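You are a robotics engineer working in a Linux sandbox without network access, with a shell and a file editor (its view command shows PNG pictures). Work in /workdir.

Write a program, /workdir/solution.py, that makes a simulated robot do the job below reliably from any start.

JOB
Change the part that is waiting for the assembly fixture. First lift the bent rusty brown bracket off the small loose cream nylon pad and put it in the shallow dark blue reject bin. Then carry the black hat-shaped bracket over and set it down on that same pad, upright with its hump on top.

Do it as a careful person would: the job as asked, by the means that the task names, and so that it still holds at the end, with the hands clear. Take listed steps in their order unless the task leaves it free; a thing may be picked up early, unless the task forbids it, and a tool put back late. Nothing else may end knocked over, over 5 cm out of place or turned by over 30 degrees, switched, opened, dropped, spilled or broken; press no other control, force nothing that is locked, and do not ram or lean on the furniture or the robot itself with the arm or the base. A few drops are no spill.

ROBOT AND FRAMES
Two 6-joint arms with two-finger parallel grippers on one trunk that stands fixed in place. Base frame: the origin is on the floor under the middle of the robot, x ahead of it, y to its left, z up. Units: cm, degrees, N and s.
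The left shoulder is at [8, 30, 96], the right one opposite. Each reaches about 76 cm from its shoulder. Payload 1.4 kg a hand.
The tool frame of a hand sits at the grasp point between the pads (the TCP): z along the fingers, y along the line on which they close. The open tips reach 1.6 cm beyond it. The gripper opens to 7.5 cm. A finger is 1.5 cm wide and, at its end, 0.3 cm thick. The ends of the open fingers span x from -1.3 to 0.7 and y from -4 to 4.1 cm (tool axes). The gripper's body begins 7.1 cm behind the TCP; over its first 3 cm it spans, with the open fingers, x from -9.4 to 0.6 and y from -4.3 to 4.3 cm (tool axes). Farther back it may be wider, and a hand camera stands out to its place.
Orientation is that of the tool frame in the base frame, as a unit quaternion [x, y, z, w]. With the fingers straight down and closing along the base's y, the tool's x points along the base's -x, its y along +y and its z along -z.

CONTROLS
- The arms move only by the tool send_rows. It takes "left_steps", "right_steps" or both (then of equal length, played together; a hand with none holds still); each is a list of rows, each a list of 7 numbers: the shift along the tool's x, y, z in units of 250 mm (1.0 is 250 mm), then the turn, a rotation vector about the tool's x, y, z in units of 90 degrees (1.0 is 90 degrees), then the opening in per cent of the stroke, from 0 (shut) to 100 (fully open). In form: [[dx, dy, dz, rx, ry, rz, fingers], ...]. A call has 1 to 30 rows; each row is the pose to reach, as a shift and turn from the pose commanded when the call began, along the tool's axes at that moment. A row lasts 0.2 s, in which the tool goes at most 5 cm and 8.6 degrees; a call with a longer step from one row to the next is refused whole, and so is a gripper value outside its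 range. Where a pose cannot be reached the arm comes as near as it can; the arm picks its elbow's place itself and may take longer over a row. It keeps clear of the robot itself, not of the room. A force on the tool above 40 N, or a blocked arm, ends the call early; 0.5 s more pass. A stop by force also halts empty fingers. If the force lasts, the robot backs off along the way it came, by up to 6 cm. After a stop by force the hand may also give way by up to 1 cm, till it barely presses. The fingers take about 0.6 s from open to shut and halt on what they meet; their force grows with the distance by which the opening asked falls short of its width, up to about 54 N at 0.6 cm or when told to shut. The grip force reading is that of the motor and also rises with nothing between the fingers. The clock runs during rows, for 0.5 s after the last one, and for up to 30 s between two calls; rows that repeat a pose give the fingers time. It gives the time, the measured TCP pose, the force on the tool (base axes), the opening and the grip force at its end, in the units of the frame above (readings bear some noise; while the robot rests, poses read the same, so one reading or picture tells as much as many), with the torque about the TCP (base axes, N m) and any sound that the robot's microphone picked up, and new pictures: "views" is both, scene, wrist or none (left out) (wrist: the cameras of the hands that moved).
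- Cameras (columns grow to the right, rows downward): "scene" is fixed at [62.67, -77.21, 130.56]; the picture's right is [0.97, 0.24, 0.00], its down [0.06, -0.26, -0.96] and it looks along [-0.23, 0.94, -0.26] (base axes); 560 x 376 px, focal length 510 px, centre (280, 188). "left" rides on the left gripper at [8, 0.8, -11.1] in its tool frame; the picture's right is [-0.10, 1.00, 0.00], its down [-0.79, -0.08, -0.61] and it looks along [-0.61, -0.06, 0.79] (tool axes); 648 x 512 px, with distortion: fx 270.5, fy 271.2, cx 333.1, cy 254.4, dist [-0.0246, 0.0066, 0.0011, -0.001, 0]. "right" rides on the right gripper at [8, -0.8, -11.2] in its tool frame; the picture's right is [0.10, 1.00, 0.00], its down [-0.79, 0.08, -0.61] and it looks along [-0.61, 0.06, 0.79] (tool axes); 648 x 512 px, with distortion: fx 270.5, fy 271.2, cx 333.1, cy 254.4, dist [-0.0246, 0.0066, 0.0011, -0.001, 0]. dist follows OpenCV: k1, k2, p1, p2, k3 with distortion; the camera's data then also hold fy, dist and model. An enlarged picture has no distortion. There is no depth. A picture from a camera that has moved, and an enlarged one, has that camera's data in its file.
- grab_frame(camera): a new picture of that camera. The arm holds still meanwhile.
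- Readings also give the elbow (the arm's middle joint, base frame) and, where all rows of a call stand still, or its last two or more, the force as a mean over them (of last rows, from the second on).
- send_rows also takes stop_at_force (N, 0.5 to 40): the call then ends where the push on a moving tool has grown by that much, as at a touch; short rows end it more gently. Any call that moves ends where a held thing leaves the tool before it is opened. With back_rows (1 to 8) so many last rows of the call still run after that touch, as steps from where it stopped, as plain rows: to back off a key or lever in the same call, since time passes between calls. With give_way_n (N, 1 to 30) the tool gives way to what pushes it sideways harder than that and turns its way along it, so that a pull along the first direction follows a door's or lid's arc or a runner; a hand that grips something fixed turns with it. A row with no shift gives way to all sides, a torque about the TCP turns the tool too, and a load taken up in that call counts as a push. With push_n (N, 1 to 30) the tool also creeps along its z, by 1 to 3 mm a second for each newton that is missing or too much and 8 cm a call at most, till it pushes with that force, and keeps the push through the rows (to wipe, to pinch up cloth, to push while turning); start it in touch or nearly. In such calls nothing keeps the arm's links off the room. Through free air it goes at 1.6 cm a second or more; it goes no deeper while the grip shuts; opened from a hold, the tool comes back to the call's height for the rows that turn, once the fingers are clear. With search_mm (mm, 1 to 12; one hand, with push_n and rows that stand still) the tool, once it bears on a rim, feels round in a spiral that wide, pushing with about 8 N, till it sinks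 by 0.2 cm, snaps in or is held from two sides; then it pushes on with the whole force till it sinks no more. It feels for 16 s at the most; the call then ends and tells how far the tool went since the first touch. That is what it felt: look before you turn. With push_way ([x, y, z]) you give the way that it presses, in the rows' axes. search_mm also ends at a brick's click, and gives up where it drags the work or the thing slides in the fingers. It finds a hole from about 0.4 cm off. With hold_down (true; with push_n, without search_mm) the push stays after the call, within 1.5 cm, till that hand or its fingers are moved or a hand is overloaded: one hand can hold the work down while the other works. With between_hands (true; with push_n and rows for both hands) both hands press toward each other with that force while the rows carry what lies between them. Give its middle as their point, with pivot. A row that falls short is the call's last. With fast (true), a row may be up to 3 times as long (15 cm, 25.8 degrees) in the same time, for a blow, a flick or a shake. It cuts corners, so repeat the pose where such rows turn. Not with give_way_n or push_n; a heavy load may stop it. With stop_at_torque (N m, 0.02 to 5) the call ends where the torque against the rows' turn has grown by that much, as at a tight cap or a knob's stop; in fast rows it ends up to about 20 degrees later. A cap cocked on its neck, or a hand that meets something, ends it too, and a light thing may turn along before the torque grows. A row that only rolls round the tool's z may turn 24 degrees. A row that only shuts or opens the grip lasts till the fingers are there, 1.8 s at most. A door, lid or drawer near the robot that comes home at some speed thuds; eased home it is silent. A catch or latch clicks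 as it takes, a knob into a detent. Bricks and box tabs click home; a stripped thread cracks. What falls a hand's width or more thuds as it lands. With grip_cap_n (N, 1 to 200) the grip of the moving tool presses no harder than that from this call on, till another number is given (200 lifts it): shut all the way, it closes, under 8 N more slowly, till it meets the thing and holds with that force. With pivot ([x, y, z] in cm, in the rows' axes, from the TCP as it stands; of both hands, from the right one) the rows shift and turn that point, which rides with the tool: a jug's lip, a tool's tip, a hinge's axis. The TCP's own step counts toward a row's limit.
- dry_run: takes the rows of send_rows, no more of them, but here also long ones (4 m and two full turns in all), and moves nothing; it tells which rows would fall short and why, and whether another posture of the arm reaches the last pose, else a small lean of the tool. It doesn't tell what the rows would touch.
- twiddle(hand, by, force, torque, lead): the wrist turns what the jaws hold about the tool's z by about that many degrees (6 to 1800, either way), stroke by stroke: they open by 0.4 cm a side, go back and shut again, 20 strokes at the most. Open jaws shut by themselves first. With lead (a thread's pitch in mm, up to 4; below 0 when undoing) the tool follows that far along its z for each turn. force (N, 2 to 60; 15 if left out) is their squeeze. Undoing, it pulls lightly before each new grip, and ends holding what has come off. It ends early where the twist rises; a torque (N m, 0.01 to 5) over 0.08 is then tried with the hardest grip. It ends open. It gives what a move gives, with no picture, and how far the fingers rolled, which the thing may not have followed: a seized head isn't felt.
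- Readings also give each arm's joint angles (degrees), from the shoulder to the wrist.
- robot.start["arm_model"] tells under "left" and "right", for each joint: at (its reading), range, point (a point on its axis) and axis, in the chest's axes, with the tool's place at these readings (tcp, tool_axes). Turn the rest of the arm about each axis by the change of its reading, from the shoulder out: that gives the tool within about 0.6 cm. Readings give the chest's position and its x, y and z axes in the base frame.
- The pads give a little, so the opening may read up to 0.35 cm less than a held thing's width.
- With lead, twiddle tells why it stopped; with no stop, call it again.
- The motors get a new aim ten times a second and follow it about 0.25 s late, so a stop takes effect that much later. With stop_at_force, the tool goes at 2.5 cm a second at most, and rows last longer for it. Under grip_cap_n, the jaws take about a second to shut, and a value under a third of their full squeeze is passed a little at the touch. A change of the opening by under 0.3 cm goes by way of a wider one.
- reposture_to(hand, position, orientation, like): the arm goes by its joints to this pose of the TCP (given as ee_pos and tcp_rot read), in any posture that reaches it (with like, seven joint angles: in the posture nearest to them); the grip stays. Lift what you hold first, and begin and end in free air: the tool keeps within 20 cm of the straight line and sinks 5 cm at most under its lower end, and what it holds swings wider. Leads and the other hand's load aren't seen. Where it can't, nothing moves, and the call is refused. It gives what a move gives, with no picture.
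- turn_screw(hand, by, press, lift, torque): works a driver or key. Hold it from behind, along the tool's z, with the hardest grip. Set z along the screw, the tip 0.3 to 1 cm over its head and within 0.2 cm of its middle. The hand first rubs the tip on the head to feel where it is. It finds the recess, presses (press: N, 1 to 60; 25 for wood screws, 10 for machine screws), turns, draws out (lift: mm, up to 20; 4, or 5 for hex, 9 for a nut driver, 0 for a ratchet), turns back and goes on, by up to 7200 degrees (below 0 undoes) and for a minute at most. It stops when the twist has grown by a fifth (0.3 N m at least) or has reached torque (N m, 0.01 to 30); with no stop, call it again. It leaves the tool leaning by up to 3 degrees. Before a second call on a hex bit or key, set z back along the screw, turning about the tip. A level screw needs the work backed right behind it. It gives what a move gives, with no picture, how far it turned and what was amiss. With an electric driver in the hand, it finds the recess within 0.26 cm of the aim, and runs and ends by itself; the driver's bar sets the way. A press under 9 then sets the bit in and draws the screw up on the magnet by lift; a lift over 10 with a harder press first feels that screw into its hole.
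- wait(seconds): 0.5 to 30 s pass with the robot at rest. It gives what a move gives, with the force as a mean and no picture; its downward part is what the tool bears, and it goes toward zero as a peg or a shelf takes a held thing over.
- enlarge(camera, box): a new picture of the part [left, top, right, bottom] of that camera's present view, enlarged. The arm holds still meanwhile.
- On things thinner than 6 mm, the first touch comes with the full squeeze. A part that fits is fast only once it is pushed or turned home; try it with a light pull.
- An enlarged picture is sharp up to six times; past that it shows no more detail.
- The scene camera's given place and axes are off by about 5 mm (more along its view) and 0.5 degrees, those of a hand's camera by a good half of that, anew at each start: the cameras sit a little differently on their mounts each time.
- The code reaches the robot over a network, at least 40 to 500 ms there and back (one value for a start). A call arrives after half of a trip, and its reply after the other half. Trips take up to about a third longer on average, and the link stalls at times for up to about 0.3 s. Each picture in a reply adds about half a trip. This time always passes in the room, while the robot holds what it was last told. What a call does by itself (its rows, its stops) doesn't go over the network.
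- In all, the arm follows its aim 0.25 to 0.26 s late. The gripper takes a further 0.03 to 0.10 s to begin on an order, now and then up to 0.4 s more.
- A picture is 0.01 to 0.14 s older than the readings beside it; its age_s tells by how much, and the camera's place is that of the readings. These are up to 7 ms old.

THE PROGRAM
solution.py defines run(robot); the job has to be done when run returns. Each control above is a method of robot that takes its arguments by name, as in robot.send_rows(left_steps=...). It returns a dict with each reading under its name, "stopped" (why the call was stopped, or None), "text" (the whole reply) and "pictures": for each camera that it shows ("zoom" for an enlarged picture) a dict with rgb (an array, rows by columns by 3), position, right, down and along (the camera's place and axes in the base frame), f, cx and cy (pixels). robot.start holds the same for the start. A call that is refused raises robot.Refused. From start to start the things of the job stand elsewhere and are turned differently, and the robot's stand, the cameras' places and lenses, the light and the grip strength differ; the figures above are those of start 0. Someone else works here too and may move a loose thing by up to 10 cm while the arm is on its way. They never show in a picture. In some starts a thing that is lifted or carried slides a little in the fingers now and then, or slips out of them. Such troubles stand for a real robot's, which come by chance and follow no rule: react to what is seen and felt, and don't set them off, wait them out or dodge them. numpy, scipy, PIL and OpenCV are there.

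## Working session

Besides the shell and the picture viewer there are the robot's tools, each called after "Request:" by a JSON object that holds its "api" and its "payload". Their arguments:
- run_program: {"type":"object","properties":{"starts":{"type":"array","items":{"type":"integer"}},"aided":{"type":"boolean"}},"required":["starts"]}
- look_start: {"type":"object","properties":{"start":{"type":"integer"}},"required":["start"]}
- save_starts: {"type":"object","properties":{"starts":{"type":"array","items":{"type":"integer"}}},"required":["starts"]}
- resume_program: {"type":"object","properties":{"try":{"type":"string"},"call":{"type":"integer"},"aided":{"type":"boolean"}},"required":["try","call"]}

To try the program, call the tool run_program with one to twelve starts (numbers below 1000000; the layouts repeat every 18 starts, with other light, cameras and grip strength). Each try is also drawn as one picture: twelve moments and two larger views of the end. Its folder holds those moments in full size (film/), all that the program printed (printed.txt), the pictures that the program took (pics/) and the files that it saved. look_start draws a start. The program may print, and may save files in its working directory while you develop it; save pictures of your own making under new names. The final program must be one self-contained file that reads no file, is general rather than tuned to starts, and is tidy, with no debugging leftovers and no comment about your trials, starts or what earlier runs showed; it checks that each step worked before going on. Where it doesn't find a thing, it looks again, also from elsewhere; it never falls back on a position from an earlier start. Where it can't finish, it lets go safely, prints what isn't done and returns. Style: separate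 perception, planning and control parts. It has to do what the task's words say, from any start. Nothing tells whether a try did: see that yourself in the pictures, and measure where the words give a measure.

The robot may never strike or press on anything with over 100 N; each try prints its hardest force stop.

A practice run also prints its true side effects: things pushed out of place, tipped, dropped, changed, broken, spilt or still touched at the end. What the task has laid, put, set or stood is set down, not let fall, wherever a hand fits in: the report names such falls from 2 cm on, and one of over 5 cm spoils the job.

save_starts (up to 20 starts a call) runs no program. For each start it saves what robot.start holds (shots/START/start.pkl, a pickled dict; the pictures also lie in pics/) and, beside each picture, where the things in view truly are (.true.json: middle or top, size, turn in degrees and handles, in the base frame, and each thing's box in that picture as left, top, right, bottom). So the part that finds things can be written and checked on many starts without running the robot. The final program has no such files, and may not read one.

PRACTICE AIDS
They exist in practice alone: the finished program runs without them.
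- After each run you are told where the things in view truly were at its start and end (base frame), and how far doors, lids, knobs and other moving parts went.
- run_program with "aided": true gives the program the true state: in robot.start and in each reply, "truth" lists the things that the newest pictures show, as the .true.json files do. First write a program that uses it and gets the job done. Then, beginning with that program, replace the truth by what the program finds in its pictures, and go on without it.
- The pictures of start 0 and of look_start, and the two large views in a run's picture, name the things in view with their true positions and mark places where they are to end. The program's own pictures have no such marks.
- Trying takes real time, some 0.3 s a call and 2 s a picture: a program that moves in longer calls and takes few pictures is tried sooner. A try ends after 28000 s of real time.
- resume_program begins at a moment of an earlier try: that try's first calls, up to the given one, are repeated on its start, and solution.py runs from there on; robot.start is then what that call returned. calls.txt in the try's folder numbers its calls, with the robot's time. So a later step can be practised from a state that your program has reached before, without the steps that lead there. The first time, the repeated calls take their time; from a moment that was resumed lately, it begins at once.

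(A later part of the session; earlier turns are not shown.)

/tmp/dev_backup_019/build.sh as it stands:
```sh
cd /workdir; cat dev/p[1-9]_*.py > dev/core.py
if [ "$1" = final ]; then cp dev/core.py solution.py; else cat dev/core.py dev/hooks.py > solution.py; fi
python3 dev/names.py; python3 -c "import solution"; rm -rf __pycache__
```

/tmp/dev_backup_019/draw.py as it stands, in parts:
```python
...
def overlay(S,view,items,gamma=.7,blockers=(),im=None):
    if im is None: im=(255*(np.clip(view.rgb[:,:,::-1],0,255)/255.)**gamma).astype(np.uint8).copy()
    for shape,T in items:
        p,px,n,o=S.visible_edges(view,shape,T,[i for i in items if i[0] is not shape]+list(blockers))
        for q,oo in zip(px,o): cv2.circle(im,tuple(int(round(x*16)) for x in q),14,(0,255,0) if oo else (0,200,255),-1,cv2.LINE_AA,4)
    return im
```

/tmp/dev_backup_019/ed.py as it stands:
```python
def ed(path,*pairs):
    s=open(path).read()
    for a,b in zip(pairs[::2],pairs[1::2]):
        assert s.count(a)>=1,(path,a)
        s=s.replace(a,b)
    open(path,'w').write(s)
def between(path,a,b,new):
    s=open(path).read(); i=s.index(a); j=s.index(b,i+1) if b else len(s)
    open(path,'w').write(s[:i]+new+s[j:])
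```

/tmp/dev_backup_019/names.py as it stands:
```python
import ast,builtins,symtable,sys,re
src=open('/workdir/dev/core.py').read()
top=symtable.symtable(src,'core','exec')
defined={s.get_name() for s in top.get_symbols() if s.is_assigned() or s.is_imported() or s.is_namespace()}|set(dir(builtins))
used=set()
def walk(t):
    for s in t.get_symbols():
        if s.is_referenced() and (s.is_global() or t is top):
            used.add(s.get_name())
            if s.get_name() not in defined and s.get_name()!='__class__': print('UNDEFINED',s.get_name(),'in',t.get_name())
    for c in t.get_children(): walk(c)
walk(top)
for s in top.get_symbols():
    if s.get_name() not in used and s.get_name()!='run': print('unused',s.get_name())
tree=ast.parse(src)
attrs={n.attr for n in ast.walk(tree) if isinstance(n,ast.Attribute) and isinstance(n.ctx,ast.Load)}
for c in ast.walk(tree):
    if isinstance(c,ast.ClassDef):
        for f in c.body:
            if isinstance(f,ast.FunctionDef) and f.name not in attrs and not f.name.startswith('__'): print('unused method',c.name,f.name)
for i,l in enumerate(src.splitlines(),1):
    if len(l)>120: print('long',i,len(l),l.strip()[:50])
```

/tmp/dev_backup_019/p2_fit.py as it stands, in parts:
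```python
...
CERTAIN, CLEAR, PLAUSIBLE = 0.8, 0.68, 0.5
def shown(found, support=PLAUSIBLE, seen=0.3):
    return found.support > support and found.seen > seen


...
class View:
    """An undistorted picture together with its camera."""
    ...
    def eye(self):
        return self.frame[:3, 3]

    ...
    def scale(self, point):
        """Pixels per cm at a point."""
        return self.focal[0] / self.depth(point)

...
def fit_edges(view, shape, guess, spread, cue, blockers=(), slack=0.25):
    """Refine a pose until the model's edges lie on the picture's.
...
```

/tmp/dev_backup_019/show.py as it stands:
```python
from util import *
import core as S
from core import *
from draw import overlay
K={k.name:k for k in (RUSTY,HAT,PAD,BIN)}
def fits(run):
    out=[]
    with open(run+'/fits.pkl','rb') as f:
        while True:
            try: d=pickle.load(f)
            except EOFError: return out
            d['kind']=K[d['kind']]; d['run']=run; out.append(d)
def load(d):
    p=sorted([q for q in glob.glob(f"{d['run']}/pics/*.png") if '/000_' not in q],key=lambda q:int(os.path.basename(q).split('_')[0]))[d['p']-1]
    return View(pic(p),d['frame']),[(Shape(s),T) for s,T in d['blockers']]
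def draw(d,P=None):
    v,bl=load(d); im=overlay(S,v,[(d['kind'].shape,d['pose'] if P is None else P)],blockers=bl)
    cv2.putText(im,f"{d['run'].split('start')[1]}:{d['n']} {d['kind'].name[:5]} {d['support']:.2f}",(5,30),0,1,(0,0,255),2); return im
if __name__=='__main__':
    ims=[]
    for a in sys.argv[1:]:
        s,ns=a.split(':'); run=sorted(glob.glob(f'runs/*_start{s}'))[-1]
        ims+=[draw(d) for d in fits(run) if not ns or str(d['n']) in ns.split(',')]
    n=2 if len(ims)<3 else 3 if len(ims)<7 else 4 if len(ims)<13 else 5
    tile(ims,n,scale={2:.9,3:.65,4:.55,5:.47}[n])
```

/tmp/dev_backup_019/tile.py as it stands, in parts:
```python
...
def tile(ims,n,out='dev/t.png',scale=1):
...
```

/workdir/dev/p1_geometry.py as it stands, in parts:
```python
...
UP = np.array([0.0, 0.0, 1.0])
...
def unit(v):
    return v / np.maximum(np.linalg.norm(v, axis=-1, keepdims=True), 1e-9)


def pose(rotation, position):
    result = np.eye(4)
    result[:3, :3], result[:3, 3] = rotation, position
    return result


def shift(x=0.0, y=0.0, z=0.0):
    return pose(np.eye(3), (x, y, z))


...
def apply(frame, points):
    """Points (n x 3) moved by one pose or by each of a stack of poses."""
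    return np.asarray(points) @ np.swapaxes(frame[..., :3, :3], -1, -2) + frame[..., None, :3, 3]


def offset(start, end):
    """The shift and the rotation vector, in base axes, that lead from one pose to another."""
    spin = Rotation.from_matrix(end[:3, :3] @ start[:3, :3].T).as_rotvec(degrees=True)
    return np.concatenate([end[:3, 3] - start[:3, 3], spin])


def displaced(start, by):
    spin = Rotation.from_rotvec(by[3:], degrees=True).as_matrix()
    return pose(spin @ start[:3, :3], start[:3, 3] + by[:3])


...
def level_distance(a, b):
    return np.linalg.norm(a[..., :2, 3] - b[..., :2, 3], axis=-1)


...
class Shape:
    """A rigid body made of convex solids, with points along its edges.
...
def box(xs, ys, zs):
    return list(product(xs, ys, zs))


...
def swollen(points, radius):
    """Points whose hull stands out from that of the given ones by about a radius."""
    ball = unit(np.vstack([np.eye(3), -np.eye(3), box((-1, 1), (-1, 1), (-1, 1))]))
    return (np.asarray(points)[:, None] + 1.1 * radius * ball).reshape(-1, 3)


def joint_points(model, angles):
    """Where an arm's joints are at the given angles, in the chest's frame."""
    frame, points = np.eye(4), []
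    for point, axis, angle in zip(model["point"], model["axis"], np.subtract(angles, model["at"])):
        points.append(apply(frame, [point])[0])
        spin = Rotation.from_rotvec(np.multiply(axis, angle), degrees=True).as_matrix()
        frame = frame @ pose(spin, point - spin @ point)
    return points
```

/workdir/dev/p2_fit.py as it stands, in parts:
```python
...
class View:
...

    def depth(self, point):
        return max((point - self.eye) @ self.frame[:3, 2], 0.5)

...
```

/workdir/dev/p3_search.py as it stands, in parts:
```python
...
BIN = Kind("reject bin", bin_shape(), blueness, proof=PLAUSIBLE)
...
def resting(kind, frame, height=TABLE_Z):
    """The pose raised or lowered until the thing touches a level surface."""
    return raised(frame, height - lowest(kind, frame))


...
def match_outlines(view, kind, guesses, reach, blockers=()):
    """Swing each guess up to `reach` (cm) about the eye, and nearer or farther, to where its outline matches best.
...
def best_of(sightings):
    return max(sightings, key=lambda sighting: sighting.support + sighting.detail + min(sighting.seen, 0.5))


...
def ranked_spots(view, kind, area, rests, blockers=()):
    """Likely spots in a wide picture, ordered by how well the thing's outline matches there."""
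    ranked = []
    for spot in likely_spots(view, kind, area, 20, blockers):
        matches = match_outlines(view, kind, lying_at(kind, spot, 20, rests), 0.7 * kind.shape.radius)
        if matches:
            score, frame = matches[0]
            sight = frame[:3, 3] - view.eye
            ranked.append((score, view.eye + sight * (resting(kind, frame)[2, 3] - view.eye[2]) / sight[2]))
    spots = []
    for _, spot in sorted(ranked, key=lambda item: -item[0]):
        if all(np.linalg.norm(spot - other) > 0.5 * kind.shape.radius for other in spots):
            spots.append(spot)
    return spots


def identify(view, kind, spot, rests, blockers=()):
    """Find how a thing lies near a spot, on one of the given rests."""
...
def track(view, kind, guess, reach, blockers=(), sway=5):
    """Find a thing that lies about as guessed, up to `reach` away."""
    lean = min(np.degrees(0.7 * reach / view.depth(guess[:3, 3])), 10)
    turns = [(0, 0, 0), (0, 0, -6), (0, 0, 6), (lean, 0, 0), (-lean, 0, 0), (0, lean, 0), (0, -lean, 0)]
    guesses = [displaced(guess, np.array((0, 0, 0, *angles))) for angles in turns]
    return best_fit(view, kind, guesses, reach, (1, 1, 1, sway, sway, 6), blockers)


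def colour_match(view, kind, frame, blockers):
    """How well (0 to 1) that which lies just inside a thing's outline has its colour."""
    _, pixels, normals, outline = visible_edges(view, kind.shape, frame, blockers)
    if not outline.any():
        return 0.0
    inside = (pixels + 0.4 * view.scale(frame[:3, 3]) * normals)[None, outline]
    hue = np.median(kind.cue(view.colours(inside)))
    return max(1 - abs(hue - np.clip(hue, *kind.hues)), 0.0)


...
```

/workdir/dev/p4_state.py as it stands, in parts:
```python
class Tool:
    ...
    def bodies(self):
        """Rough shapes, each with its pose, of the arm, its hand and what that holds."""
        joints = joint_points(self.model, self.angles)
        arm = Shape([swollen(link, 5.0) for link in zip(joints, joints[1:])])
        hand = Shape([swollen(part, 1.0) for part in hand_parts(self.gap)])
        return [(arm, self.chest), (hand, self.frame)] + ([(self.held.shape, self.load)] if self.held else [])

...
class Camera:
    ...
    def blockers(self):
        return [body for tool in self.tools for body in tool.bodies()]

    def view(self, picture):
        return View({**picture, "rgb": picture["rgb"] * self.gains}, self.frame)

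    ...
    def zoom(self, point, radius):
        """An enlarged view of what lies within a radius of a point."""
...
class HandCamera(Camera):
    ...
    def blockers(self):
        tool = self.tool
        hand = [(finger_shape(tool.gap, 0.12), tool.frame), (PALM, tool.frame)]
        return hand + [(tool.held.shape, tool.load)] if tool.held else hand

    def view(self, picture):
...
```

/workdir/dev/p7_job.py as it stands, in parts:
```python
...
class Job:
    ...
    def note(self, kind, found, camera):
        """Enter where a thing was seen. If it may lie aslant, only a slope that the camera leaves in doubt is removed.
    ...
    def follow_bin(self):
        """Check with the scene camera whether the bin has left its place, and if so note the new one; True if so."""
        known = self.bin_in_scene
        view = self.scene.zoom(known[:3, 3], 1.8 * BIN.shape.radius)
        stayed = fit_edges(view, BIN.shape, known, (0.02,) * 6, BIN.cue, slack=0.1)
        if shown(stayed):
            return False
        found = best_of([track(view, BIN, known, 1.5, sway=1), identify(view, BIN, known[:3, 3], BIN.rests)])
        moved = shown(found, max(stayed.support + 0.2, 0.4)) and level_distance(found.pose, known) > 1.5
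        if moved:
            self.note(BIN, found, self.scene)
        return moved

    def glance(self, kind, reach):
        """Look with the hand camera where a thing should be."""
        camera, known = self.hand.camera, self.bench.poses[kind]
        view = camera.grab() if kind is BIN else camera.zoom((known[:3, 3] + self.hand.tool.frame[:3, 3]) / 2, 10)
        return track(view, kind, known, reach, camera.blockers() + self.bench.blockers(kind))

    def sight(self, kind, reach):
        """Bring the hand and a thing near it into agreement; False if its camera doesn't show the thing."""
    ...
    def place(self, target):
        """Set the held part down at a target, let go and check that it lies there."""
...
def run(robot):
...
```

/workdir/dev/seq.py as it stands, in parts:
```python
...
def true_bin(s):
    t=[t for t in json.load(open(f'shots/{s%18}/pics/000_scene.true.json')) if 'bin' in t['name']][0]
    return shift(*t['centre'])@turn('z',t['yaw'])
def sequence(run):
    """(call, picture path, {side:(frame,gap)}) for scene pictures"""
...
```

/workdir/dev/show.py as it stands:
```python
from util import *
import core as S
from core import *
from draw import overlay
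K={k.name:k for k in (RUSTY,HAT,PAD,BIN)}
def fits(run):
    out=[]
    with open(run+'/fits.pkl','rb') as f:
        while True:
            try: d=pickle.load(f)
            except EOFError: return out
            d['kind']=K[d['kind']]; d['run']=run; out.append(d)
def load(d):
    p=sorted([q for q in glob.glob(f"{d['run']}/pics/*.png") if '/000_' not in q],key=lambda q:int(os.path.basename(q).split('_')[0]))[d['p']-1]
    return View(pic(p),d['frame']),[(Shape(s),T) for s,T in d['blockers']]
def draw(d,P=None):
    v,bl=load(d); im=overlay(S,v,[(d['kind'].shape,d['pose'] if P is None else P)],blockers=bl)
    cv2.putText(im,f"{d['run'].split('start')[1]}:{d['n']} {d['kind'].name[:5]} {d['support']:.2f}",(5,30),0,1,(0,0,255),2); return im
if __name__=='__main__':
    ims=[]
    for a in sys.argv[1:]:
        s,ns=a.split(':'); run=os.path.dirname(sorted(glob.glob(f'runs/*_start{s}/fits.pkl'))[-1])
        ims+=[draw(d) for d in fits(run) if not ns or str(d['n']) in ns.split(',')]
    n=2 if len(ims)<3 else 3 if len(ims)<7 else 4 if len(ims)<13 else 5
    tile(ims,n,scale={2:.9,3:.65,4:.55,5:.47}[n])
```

View /workdir/dev/t.png

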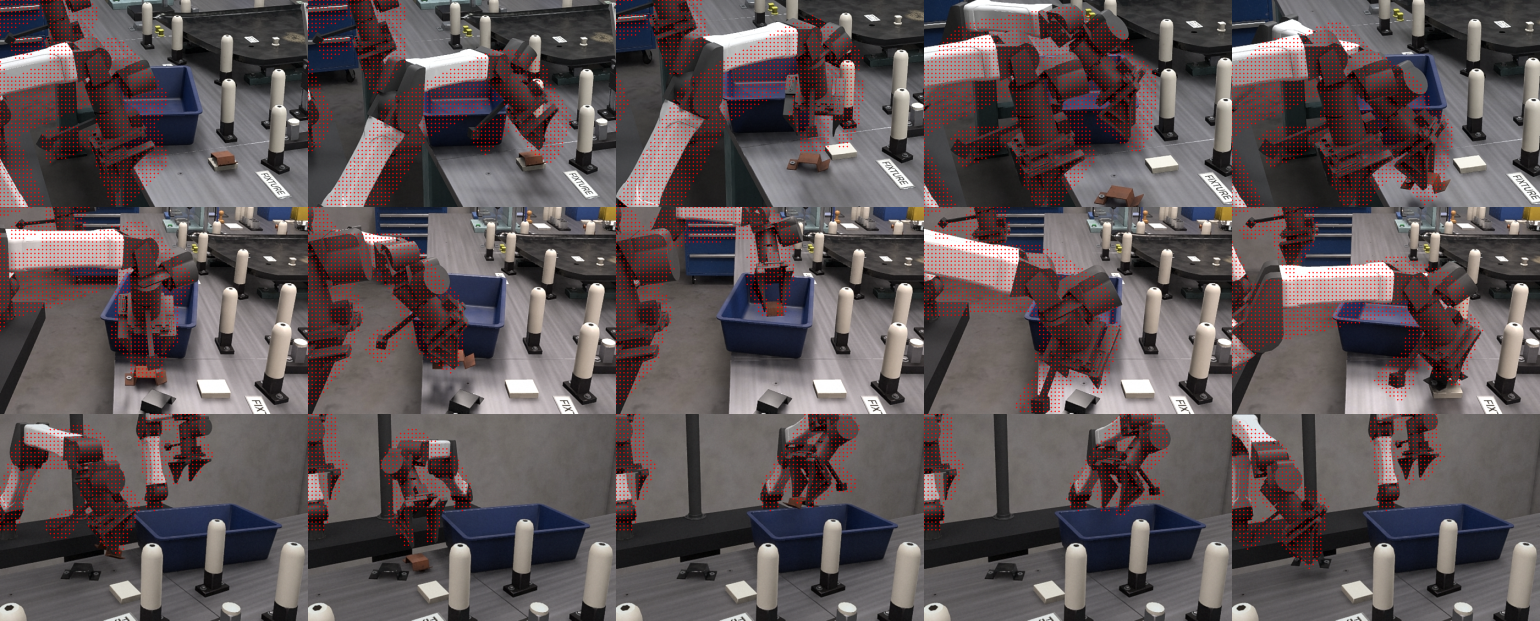

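```bash
cd /workdir && python3 - <<'E'
import sys; sys.path.insert(0,'dev')
from ed import *
between('dev/p1_geometry.py','def joint_points',None,'''def arm_shape(model, angles):
    """An arm, roughly, at the given joint angles in the chest's frame. Its forearm sets out beside the elbow."""
    frame, joints = np.eye(4), []
    for point, axis, angle in zip(model["point"], model["axis"], np.subtract(angles, model["at"])):
        joints.append(apply(frame, [point])[0])
        spin = Rotation.from_rotvec(np.multiply(axis, angle), degrees=True).as_matrix()
        frame = frame @ pose(spin, point - spin @ point)
    swivel, shoulder, _, elbow, *wrist = joints
    crank = elbow + 6 * unit(np.cross(wrist[0] - elbow, np.cross(UP, shoulder - swivel)))
    line = [swivel, shoulder, elbow, crank, *wrist]
    return Shape([swollen(link, 4.2) for link in zip(line, line[1:])])
''')
ed('dev/p4_state.py','''        joints = joint_points(self.model, self.angles)
        arm = Shape([swollen(link, 5.0) for link in zip(joints, joints[1:])])
''','''        arm = arm_shape(self.model, self.angles)
''')
ed('dev/p3_search.py','''def colour_match(''','''def pushed_to(view, kind, known, blockers):
    """A sighting of a thing that has been pushed along the table; None unless it clearly is in another place."""
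    def fit(start, leeway, slack):
        return fit_edges(view, kind.shape, start, (leeway, leeway, 0.02, 0.02, 0.02, leeway), kind.cue, blockers, slack)

    stayed = fit(known, 0.02, 0.1)
    if shown(stayed):
        return None
    sightings = []
    for x, y, yaw in box((-7, 0, 7), (-7, 0, 7), [0]) + box([0], [0], (-24, -12, 12, 24)):
        guess = displaced(known, np.array((x, y, 0, 0, 0, yaw)))
        for _, match in match_outlines(view, kind, [guess], 5, blockers):
            sightings.append(fit(pose(guess[:3, :3], view.behind(match[:3, 3], known[2, 3])), 4, 1.0))
    found = best_of([stayed, *(sighting for sighting in sightings if sighting.seen > 0.4)])
    better = shown(found, max(stayed.support + 0.2, PLAUSIBLE))
    return found if better and level_distance(found.pose, known) > 1.5 else None


def colour_match(''',
'''            sight = frame[:3, 3] - view.eye
            ranked.append((score, view.eye + sight * (resting(kind, frame)[2, 3] - view.eye[2]) / sight[2]))
''','''            ranked.append((score, view.behind(frame[:3, 3], resting(kind, frame)[2, 3])))
''')
ed('dev/p2_fit.py','''    def depth(self, point):''','''    def behind(self, point, height):
        """Where the line of sight through a point has the given height."""
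        return self.eye + (point - self.eye) * (height - self.eye[2]) / (point[2] - self.eye[2])

    def depth(self, point):''')
between('dev/p7_job.py','        known = self.bin_in_scene','    def glance','''        view = self.scene.zoom(self.bin_in_scene[:3, 3], 1.8 * BIN.shape.radius)
        found = pushed_to(view, BIN, self.bin_in_scene, self.scene.blockers())
        if found:
            self.note(BIN, found, self.scene)
        return bool(found)

''')
E
sh dev/build.sh
cat > dev/t34.py <<'E'
from seq import *
from multiprocessing import Pool
import time
def old(view,known):
    stayed=fit_edges(view,BIN.shape,known,(0.02,)*6,BIN.cue,slack=0.1)
    if shown(stayed): return None
    found=best_of([track(view,BIN,known,1.5,sway=1),identify(view,BIN,known[:3,3],BIN.rests)])
    return found if shown(found,max(stayed.support+.2,.4)) and level_distance(found.pose,known)>1.5 else None
def one(run):
    s=int(run.split('start')[1]); T=true_bin(s); Q=[q for q in sequence(run) if 'zoom' in q[1]]; rng=np.random.default_rng(s)
    n,p,state=Q[0]; v=View(pic(p)); f=identify(v,BIN,T[:3,3],(0,),bodies(state)); known=f.pose; out=[]
    first=min(d['n'] for d in fits(run) if d['name']=='track')-4
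    for n,p,state in Q:
        v=View(pic(p))
        if n<first or v.scale(T[:3,3])>12: continue
        B=bodies(state); st=fit_edges(v,BIN.shape,known,(0.02,)*6,BIN.cue,B,.1); g=pushed_to(v,BIN,known,B)
        o=dict(run=run,n=n,s=st.support,v=st.seen,moved=g and (offset(known,g.pose)[[0,1,5]].round(1),round(float(g.support),2),round(float(g.seen),2)))
        if g: known=g.pose
        if rng.random()<.35 or v.eye[0]<60:
            a=rng.uniform(0,6.3); r=rng.uniform(4,10); K=shift(r*np.cos(a),r*np.sin(a))@known
            t=time.time(); h=pushed_to(v,BIN,K,B); o['t']=time.time()-t; o['new']=level_distance(h.pose,known) if h else -1; o['fs']=fit_edges(v,BIN.shape,K,(0.02,)*6,BIN.cue,B,.1)[1:3]; o['h']=h and h[1:3]
            if len(sys.argv)>1: h=old(v,K); o['old']=level_distance(h.pose,known) if h else -1
        out.append(o)
    return (run,offset(T,f.pose)[:3].round(1),f.support,f.seen),out
if __name__=='__main__':
    runs=[r for r in sorted(glob.glob('runs/0*')) if int(r[5:8])>=36 and os.path.exists(r+'/log.txt')]
    with Pool(2) as p: R=p.map(one,runs)
    for a,_ in R:
        if a[2]<.7 or a[3]<.8 or np.abs(a[1]).max()>2: print(a[0],a[1],f's{a[2]:.2f} v{a[3]:.2f}')
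    O=sum((o for _,o in R),[]); print(len(O),np.percentile([(o['s'],o['v']) for o in O if not o['moved']],[0,2,5,10,25,50],axis=0).T.round(2))
    for o in O:
        if o['moved']: print('MOVED',o['run'],o['n'],f"s{o['s']:.2f} v{o['v']:.2f}",*o['moved'])
    for k in ('new','old'):
        E=np.array([o[k] for o in O if k in o]); print(k,len(E),'missed',(E<0).sum(),'good',((E>=0)&(E<2)).sum(),'off',np.sort(E[E>=2]).round())
    for o in O:
        if 'new' in o and not 0<=o['new']<2: print(o['run'][5:],o['n'],f"s{o['s']:.2f} v{o['v']:.2f} e{o['new']:.1f}",np.round(o['fs'],2),o['h'] and np.round(o['h'],2))
    print(np.mean([o['t'] for o in O if 't' in o]))
E
time python3 dev/t34.py old
```

```text
multiprocessing.pool.RemoteTraceback: 
"""
Traceback (most recent call last):
  File "/workdir/dev/t34.py", line 10, in one
    s=int(run.split('start')[1]); T=true_bin(s); Q=[q for q in sequence(run) if 'zoom' in q[1]]; rng=np.random.default_rng(s)
                                    ~~~~~~~~^^^
  File "/workdir/dev/seq.py", line 15, in true_bin
    t=[t for t in json.load(open(f'shots/{s%18}/pics/000_scene.true.json')) if 'bin' in t['name']][0]
                                                                                        ~^^^^^^^^
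TypeError: string indices must be integers, not 'str'
"""

The above exception was the direct cause of the following exception:

Traceback (most recent call last):
  File "/workdir/dev/t34.py", line 27, in <module>
    with Pool(2) as p: R=p.map(one,runs)
                         ~~~~~^^^^^^^^^^
TypeError: string indices must be integers, not 'str'

real	0m0.740s
user	0m0.736s
sys	0m0.094s
```

```bash
cd /workdir && head -c 300 shots/4/pics/000_scene.true.json | tr -d '\n '; echo; sed -i "s/000_scene.true.json')) if 'bin'/000_scene.true.json'))['things'] if 'bin'/" dev/seq.py; time python3 dev/t34.py old 2>&1 | tail -70
```

```text
{"time_s":0.0,"things":[{"name":"bentrustybracket","centre":[58.0,-5.0,91.9],"size":[9.0,4.4,2.2],"yaw":-90.0,"tilt":10,"foot_top_z":[90.0,93.8],"box":[257,307,302,338]},{"name":"bluerejectbin","centre":[49.2,24.0,95.0],"size":[21.0,33.0,10.0],"yaw":167.0,"ti
Still running in the background as job /tmp/bash_jobs.1000/88cb9addd9ef (pid 14646).
```

```bash
tail -n +2 /tmp/bash_jobs.1000/88cb9addd9ef/stdout | cut -c1-150
```

```text
MOVED runs/044_start400 123 s0.39 v0.32 [  3.2 -10.3   7.4] 0.68 0.57
MOVED runs/044_start400 141 s0.04 v0.40 [-3.1 10.2 -7.8] 0.87 0.43
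new 390 missed 48 good 330 off [ 2.  2.  4.  4.  7.  9.  9. 12. 13. 15. 16. 24.]
old 390 missed 15 good 283 off [ 2.  2.  2.  2.  2.  2.  2.  2.  2.  2.  2.  2.  2.  2.  2.  3.  3.  3.
  3.  3.  3.  3.  3.  3.  3.  3.  3.  3.  3.  3.  3.  3.  3.  3.  3.  3.
  3.  4.  4.  4.  4.  4.  4.  4.  4.  4.  4.  5.  5.  5.  5.  5.  5.  5.
  5.  5.  6.  6.  6.  6.  6.  6.  7.  7.  7.  7.  7.  7.  7.  8.  9.  9.
  9.  9. 10. 10. 11. 11. 11. 11. 12. 12. 13. 14. 14. 14. 15. 15. 17. 17.
 20. 22.]
036_start303 43 s0.97 v0.68 e-1.0 [0.52 0.7 ] None
036_start308 32 s0.62 v0.22 e-1.0 [0.28 0.26] None
036_start308 49 s0.58 v0.22 e-1.0 [0.05 0.21] None
036_start308 52 s0.83 v0.25 e-1.0 [0.06 0.18] None
036_start308 63 s0.94 v0.20 e-1.0 [0.34 0.26] None
036_start308 98 s0.44 v0.45 e-1.0 [0.04 0.3 ] None
036_start308 102 s0.91 v0.25 e-1.0 [0.05 0.3 ] None
037_start321 85 s0.00 v0.00 e-1.0 [0.02 0.35] None
037_start321 96 s0.96 v0.16 e8.6 [0.07 0.34] [0.52 0.44]
037_start324 39 s0.94 v0.39 e12.9 [0.1  0.55] [0.81 0.53]
037_start324 62 s0.93 v0.90 e-1.0 [0.53 0.86] None
037_start324 78 s0.86 v0.27 e11.8 [0.42 0.3 ] [0.85 0.53]
037_start324 89 s0.89 v0.34 e-1.0 [0.1  0.38] None
037_start325 36 s0.81 v0.33 e-1.0 [0.09 0.28] None
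037_start325 50 s0.94 v0.37 e-1.0 [0.16 0.32] None
037_start325 104 s0.93 v0.37 e4.1 [0.06 0.46] [0.6  0.45]
037_start325 114 s0.94 v0.29 e-1.0 [0.16 0.42] None
037_start328 19 s0.76 v0.23 e-1.0 [0.1  0.29] None
037_start328 33 s0.39 v0.31 e-1.0 [0.07 0.44] None
037_start328 36 s0.32 v0.36 e-1.0 [0.12 0.37] None
037_start328 51 s0.39 v0.35 e-1.0 [0.12 0.64] None
037_start328 56 s0.55 v0.10 e-1.0 [0.14 0.44] None
037_start328 59 s0.69 v0.15 e-1.0 [0.06 0.53] None
037_start328 65 s0.95 v0.30 e-1.0 [0.15 0.29] None
037_start328 68 s0.79 v0.08 e-1.0 [0.03 0.19] None
037_start328 79 s0.60 v0.12 e8.5 [0.09 0.43] [0.63 0.66]
037_start328 124 s0.50 v0.30 e-1.0 [0.15 0.47] None
037_start329 15 s0.95 v1.00 e-1.0 [0.52 1.  ] None
037_start329 32 s0.91 v0.37 e2.0 [0.06 0.67] [0.56 0.47]
037_start329 50 s0.92 v0.55 e-1.0 [0.52 0.52] None
044_start1006 14 s0.91 v0.38 e-1.0 [0.38 0.53] None
044_start1006 62 s0.95 v0.89 e-1.0 [0.57 0.9 ] None
044_start1010 14 s0.89 v0.29 e-1.0 [0.07 0.49] None
044_start1010 28 s0.83 v0.23 e-1.0 [0.03 0.35] None
044_start1010 50 s0.87 v0.68 e-1.0 [0.56 0.71] None
044_start1010 86 s0.83 v0.56 e-1.0 [0.69 0.49] None
044_start1010 97 s0.80 v0.61 e-1.0 [0.54 0.6 ] None
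044_start1010 101 s0.88 v0.14 e-1.0 [0.07 0.15] None
044_start1010 104 s0.93 v0.17 e-1.0 [0.06 0.12] None
044_start1048 14 s0.91 v0.39 e-1.0 [0.06 0.48] None
044_start1048 17 s0.55 v0.36 e-1.0 [0.42 0.31] None
044_start1048 22 s0.97 v0.12 e-1.0 [0.03 0.18] None
044_start1048 35 s0.83 v0.14 e-1.0 [0.04 0.35] None
044_start1048 40 s0.58 v0.15 e-1.0 [0.05 0.25] None
044_start1048 54 s0.93 v0.14 e15.2 [0.2  0.29] [0.64 0.6 ]
044_start1048 60 s0.00 v0.00 e-1.0 [0.17 0.07] None
044_start1048 66 s0.73 v0.05 e-1.0 [0.07 0.22] None
044_start1048 72 s0.94 v0.18 e-1.0 [0.1 0.1] None
044_start1048 75 s0.86 v0.26 e6.8 [0.07 0.31] [0.5 0.6]
044_start1048 86 s0.89 v0.32 e-1.0 [0.13 0.27] None
044_start1048 93 s0.89 v0.37 e-1.0 [0.1  0.45] None
044_start1048 98 s0.91 v0.36 e-1.0 [0.06 0.48] None
044_start1048 107 s0.94 v0.35 e-1.0 [0.21 0.42] None
044_start1048 143 s0.43 v0.27 e-1.0 [0.06 0.21] None
044_start1048 162 s0.50 v0.14 e-1.0 [0.08 0.28] None
044_start1048 165 s0.68 v0.14 e-1.0 [0.09 0.16] None
044_start400 34 s0.75 v0.43 e15.7 [0.16 0.33] [0.88 0.49]
044_start400 49 s0.68 v0.36 e4.1 [0.18 0.53] [0.65 0.57]
044_start400 123 s0.39 v0.32 e2.4 [0.04 0.53] [0.68 0.53]
044_start400 134 s0.64 v0.58 e23.9 [0.03 0.63] [0.78 0.55]
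1.6241393150427403
```

```bash
cd /workdir && cat > dev/t35.py <<'E'
from seq import *
ims=[]
for run,n in (('044_start400',123),('044_start400',134),('044_start400',34),('037_start324',39),('037_start324',78),('037_start328',33),('036_start308',98),('044_start1048',98)):
    run='runs/'+run; T=true_bin(int(run.split('start')[1])); Q=[q for q in sequence(run) if 'zoom' in q[1]]
    known=identify(View(pic(Q[0][1])),BIN,T[:3,3],(0,),bodies(Q[0][2])).pose
    _,p,state=[q for q in Q if q[0]==n][0]; v=View(pic(p)); ims.append(overlay(S,v,[(BIN.shape,known)],blockers=bodies(state)))
tile(ims,4,scale=.7)
E
python3 dev/t35.py
```

```text
(no output)
```

View /workdir/dev/t.png

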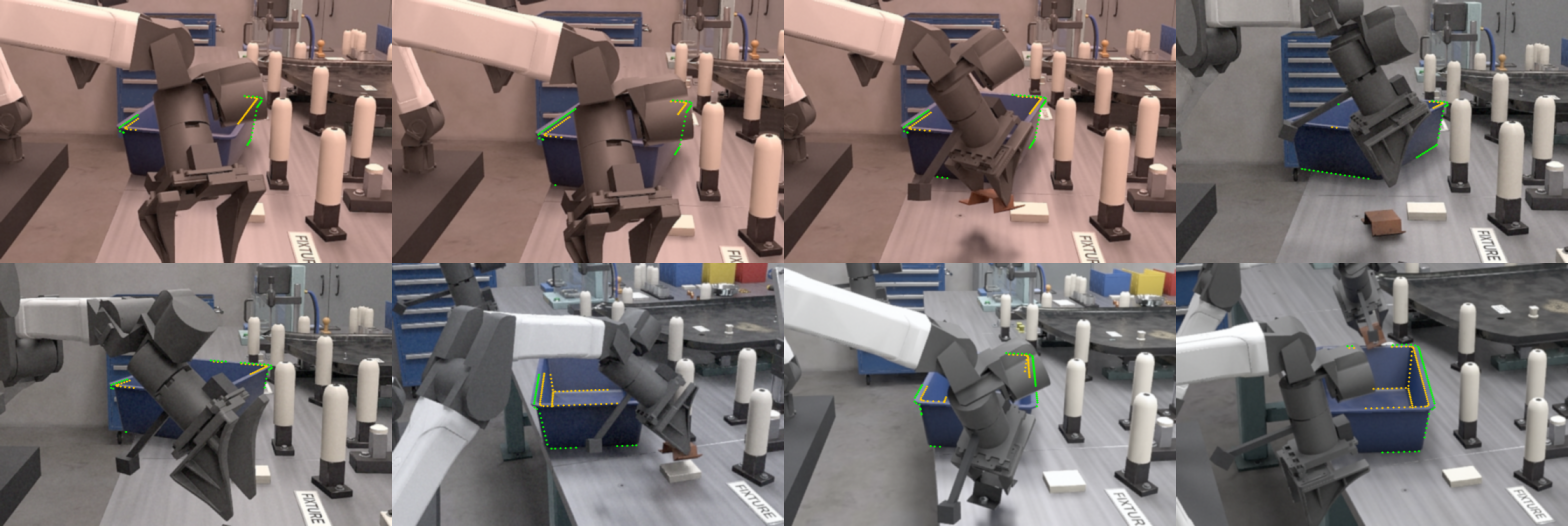

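```bash
cd /workdir && wc -l dev/p*.py && cat dev/build.sh && cat dev/p1_geometry.py
```

```text
  252 dev/p1_geometry.py
  155 dev/p2_fit.py
  198 dev/p3_search.py
  251 dev/p4_state.py
  398 dev/p5_plan.py
  195 dev/p6_control.py
  331 dev/p7_job.py
    6 dev/pics.py
 1786 total
cd /workdir; cat dev/p[1-9]_*.py > dev/core.py
if [ "$1" = final ]; then cp dev/core.py solution.py; else cat dev/core.py dev/hooks.py > solution.py; fi
python3 dev/names.py; python3 -c "import solution"; rm -rf __pycache__
"""Swap the part on the nylon pad: rusty bracket into the reject bin, hat bracket onto the pad.

The file has five parts: geometry and models, perception, planning, control and the job.
Lengths are in cm and angles in degrees; a pose is a 4 x 4 matrix, in the base frame unless named otherwise.
"""
from collections import namedtuple
from copy import copy
from functools import lru_cache
from itertools import product

import cv2
import numpy as np
from scipy.spatial import ConvexHull
from scipy.spatial.transform import Rotation

# ======================================================================================
# Geometry and models
# ======================================================================================

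TABLE_Z = 90.0
STROKE = 7.5
BRACKET_WIDTH, BRACKET_HEIGHT, SHEET = 4.36, 2.2, 0.25
PAD_LENGTH, PAD_WIDTH, PAD_HEIGHT = 6.0, 4.6, 1.4
BIN_LENGTH, BIN_WIDTH, BIN_HEIGHT = 33.0, 21.0, 10.0
BIN_FLOOR, BIN_LIP, BIN_TAPER = 0.3, 0.83, 1.25
CAMERA_PLACE = (8.0, 0.0, -11.1)
FINGER_TIP = ((0.6, 0.0, 1.6), (-0.7, 0.0, 1.6))
UP = np.array([0.0, 0.0, 1.0])
SIDES = ("left", "right")


def unit(v):
    return v / np.maximum(np.linalg.norm(v, axis=-1, keepdims=True), 1e-9)


def pose(rotation, position):
    result = np.eye(4)
    result[:3, :3], result[:3, 3] = rotation, position
    return result


def shift(x=0.0, y=0.0, z=0.0):
    return pose(np.eye(3), (x, y, z))


def turn(axis, angle):
    return pose(Rotation.from_euler(axis, angle, degrees=True).as_matrix(), 0)


def raised(frame, height):
    return shift(z=height) @ frame


def inverse(frame):
    return np.linalg.inv(frame)


def apply(frame, points):
    """Points (n x 3) moved by one pose or by each of a stack of poses."""
    return np.asarray(points) @ np.swapaxes(frame[..., :3, :3], -1, -2) + frame[..., None, :3, 3]


def offset(start, end):
    """The shift and the rotation vector, in base axes, that lead from one pose to another."""
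    spin = Rotation.from_matrix(end[:3, :3] @ start[:3, :3].T).as_rotvec(degrees=True)
    return np.concatenate([end[:3, 3] - start[:3, 3], spin])


def displaced(start, by):
    spin = Rotation.from_rotvec(by[3:], degrees=True).as_matrix()
    return pose(spin @ start[:3, :3], start[:3, 3] + by[:3])


def swung(frame, start, end, about):
    """The pose turned about a point by the least turn that takes one direction to another."""
    spin = Rotation.from_quat([*np.cross(unit(start), unit(end)), 1 + unit(start) @ unit(end)]).as_matrix()
    return pose(spin, about - spin @ about) @ frame


def separation(a, b):
    """Distance and angle between two poses."""
    between = offset(a, b)
    return np.linalg.norm(between[:3]), np.linalg.norm(between[3:])


def level_distance(a, b):
    return np.linalg.norm(a[..., :2, 3] - b[..., :2, 3], axis=-1)


def tilt(frame):
    return np.degrees(np.arccos(np.clip(frame[..., 2, 2], -1, 1)))


class Shape:
    """A rigid body made of convex solids, with points along its edges.

    Blunt edges show only where they form the outline. `face` is the solid whose outline stands out
    in a picture, if that is not the body itself. A plain shape has its edges far apart.
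    """

    def __init__(self, solids, edges=(), spacing=0.3, blunt=(), face=None, plain=False):
        self.solids = [np.asarray(solid, float) for solid in solids]
        self.corners = np.concatenate(self.solids)
        self.radius = np.linalg.norm(self.corners, axis=1).max()
        self.face, self.plain = face or self, plain
        hulls = [np.unique(ConvexHull(solid).equations.round(5), axis=0) for solid in self.solids]
        most = max(len(planes) for planes in hulls)
        self.planes = np.array([np.resize(planes, (most, 4)) for planes in hulls])
        points, tangents, sharp = [], [], []
        for index, (a, b) in enumerate(np.asarray([*edges, *blunt], float)):
            count = max(1, round(np.linalg.norm(b - a) / spacing))
            points += [a + (b - a) * (k + 0.5) / count for k in range(count)]
            tangents += [unit(b - a)] * count
            sharp += [index < len(edges)] * count
        self.points, self.tangents, self.sharp = np.array(points), np.array(tangents), np.array(sharp)

    def plane_heights(self, points):
        flat = self.planes.reshape(-1, 4)
        return (points @ flat[:, :3].T + flat[:, 3]).reshape(points.shape[:-1] + self.planes.shape[:2])

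    def distance(self, points):
        """A lower bound on the distance of each point from the body; negative inside it."""
        return self.plane_heights(points).max(-1).min(-1)

    def blocks(self, eye, points):
        """Whether the line from the eye to each point passes through the body."""
        first, last = self.plane_heights(eye) + 0.015, self.plane_heights(points) + 0.015
        drop = np.where(first == last, 1e-9, first - last)
        enter = np.where(drop > 0, first / drop, 0).max(-1)
        leave = np.where(drop < 0, first / drop, 1).min(-1)
        return (np.maximum(enter, 0) < np.minimum(leave, 1)).any(-1)


def loop(corners):
    return list(zip(corners, np.roll(corners, 1, axis=0)))


def box(xs, ys, zs):
    return list(product(xs, ys, zs))


def rounded(half_x, half_y, z, radius=0.0):
    """The corners of a level rectangle, rounded off if a radius is given."""
    arc = np.radians([0, 30, 60, 90] if radius else [0])
    quarter = np.column_stack([half_x + radius * (np.cos(arc) - 1), half_y + radius * (np.sin(arc) - 1),
                               np.full(len(arc), z)])
    return np.concatenate([quarter, quarter[::-1] * (-1, 1, 1), quarter * (-1, -1, 1), quarter[::-1] * (1, -1, 1)])


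def bracket_shape(raised, nuts):
    """Sheet folded to a hat: x along it, y across, z to the hump.

    The tip of the +x flange is bent up by `raised`; `nuts` are the x of its weld nuts.
    """
    low, high = (SHEET - BRACKET_HEIGHT) / 2, 0.955
    middle = np.array([(-4.5, low), (-2.52, low), (-2.06, high), (2.06, high), (2.52, low), (4.5, low + raised)])
    normals = unit(np.diff(middle, axis=0)) @ [[0, 1], [-1, 0]]
    before, after = normals[[0, 0, 1, 2, 3, 4]], normals[[0, 1, 2, 3, 4, 4]]
    mitre = (before + after) / (1 + (before * after).sum(1, keepdims=True)) * SHEET / 2
    profile = np.concatenate([middle + mitre, (middle - mitre)[::-1]])
    ends = [np.insert(profile, 1, y, axis=1) for y in (BRACKET_WIDTH / 2, -BRACKET_WIDTH / 2)]
    solids = [[end[i] for end in ends for i in (k, k + 1, 10 - k, 11 - k)] for k in range(5)]
    edges = loop(ends[0]) + loop(ends[1]) + list(zip(*ends))
    for x in nuts:
        base = np.array([(x + 0.63 * np.cos(a), 0.63 * np.sin(a), low) for a in np.radians(range(0, 360, 60))])
        top = base + (0, 0, 0.52)
        solids.append([*base, *top])
        edges += loop(top)
    return Shape(solids, edges)


def pad_shape():
    """A block with its long side along x; its top is what stands out."""
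    top = rounded(PAD_LENGTH / 2 - 0.03, PAD_WIDTH / 2 - 0.03, PAD_HEIGHT / 2 - 0.07)
    sole = rounded(PAD_LENGTH / 2 - 0.03, PAD_WIDTH / 2 - 0.03, -PAD_HEIGHT / 2)
    face = Shape([[*(top + (0, 0, 0.016)), *(top - (0, 0, 0.016))]])
    return Shape([[*top, *sole]], loop(top) + loop(sole) + list(zip(top, sole)), 0.2, face=face)


def bin_walls(outer, top):
    """The four walls of the tub, up to a height above its middle, where they stand out by `outer`."""
    foot = -BIN_HEIGHT / 2
    rings = [rounded(BIN_WIDTH / 2 + wider, BIN_LENGTH / 2 + wider, z)
             for wider, z in ((outer, top), (-0.3, top), (-BIN_TAPER - 0.1, foot), (-BIN_TAPER - 0.15, foot))]
    return [[ring[corner] for ring in rings for corner in (k - 1, k)] for k in range(4)]


def bin_shape():
    """A tapered tub with a lip round its rim; its long side lies along y."""
    def ring(wider, z, radius):
        return rounded(BIN_WIDTH / 2 + wider, BIN_LENGTH / 2 + wider, z, radius)
    rim, under = ring(BIN_LIP, 4.66, 2.0), ring(BIN_LIP, 4.3, 2.0)
    neck, sole = ring(0.0, 4.3, 1.0), ring(-BIN_TAPER, -BIN_HEIGHT / 2, 1.0)
    mouth, floor = ring(-0.3, 4.65, 1.0), ring(-1.4, -4.6, 0.0)
    outside = loop(rim) + loop(under) + loop(sole) + list(zip(neck, sole))
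    inside = loop(mouth) + loop(floor) + list(zip(floor, ring(-0.5, 4.0, 0.0)))
    return Shape(bin_walls(-0.25, 4.3), inside, 1.0, outside, Shape([[*rim, *under], [*neck, *sole]]), plain=True)


def mirrored(points, gap):
    """Points of one finger, with y counted outward from its pad, placed on both fingers."""
    return [(np.asarray(points, float) + (0, gap / 2, 0)) * (1, sign, 1) for sign in (1, -1)]


def finger_shape(gap, margin=0.0):
    """Both fingers in the tool frame, thickened by `margin`; the edges are their outline in the hand camera."""
    def section(near, far, thickness, z):
        return [(near + margin, -margin, z), (near + margin, thickness + margin, z),
                (far - margin, 0.7 * thickness + margin, z), (far - margin, -margin, z)]
    tip, knee = section(0.6, -0.68, 0.2, 1.6 + margin), section(0.78, -2.8, 0.64, -1.34)
    root, base = section(0.79, -4.6, 2.03, -4.7), section(0.6, -6.0, 2.4, -7.1)
    edges = [(tip[0], tip[1]), (tip[0], tip[3]), (tip[1], knee[1]), (tip[3], knee[3]), (knee[1], root[1])]
    solids = [solid for part in (tip + knee, knee + root, root + base) for solid in mirrored(part, gap)]
    return Shape(solids, [], 0.12, np.concatenate(mirrored(edges, gap)))


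def hand_parts(gap):
    """Points over the outside of a hand, in the tool frame: each finger, the slide, the barrel and the camera."""
    def line(a, b, count):
        return list(np.linspace(a, b, count))
    finger = (line((0.6, 0.2, 1.6), (0.8, 0.65, -1.3), 3) + line((0.8, 1.1, -2.4), (0.8, 2.0, -4.7), 3)
              + line((-0.7, 0.2, 1.6), (-4.6, 1.2, -4.7), 5) + line((0.8, 2.45, -6.0), (-9.0, 2.45, -6.0), 7)
              + line((0.8, 2.45, -7.4), (-9.0, 2.45, -7.4), 7) + [(0.6, -0.3, 1.6), (-0.7, -0.3, 1.6)])
    slide = (line((0.6, -4.3, -8.0), (0.6, 4.3, -8.0), 5) + line((0.6, -4.3, -10.0), (0.6, 4.3, -10.0), 5)
             + box((-9.4, -4.4), (-4.3, 4.3), (-7.1, -10.0)))
    barrel = [(2.9 * np.cos(a) - 4.4, 2.9 * np.sin(a), z) for a in np.radians(range(0, 360, 60)) for z in (-13, -17)]
    camera = box((7.2, 9.9), (-1.9, 1.9), (-10.6, -13.2)) + box((1.5, 3, 4.5, 6), (-0.9, 0.9), [-11.6])
    return [*mirrored(finger, gap), slide, barrel, camera]


@lru_cache
def hand_points(gap):
    return np.concatenate(hand_parts(gap))


def swollen(points, radius):
    """Points whose hull stands out from that of the given ones by about a radius."""
    ball = unit(np.vstack([np.eye(3), -np.eye(3), box((-1, 1), (-1, 1), (-1, 1))]))
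    return (np.asarray(points)[:, None] + 1.1 * radius * ball).reshape(-1, 3)


def arm_shape(model, angles):
    """An arm, roughly, at the given joint angles in the chest's frame. Its forearm sets out beside the elbow."""
    frame, joints = np.eye(4), []
    for point, axis, angle in zip(model["point"], model["axis"], np.subtract(angles, model["at"])):
        joints.append(apply(frame, [point])[0])
        spin = Rotation.from_rotvec(np.multiply(axis, angle), degrees=True).as_matrix()
        frame = frame @ pose(spin, point - spin @ point)
    swivel, shoulder, _, elbow, *wrist = joints
    crank = elbow + 6 * unit(np.cross(wrist[0] - elbow, np.cross(UP, shoulder - swivel)))
    line = [swivel, shoulder, elbow, crank, *wrist]
    return Shape([swollen(link, 4.2) for link in zip(line, line[1:])])
```

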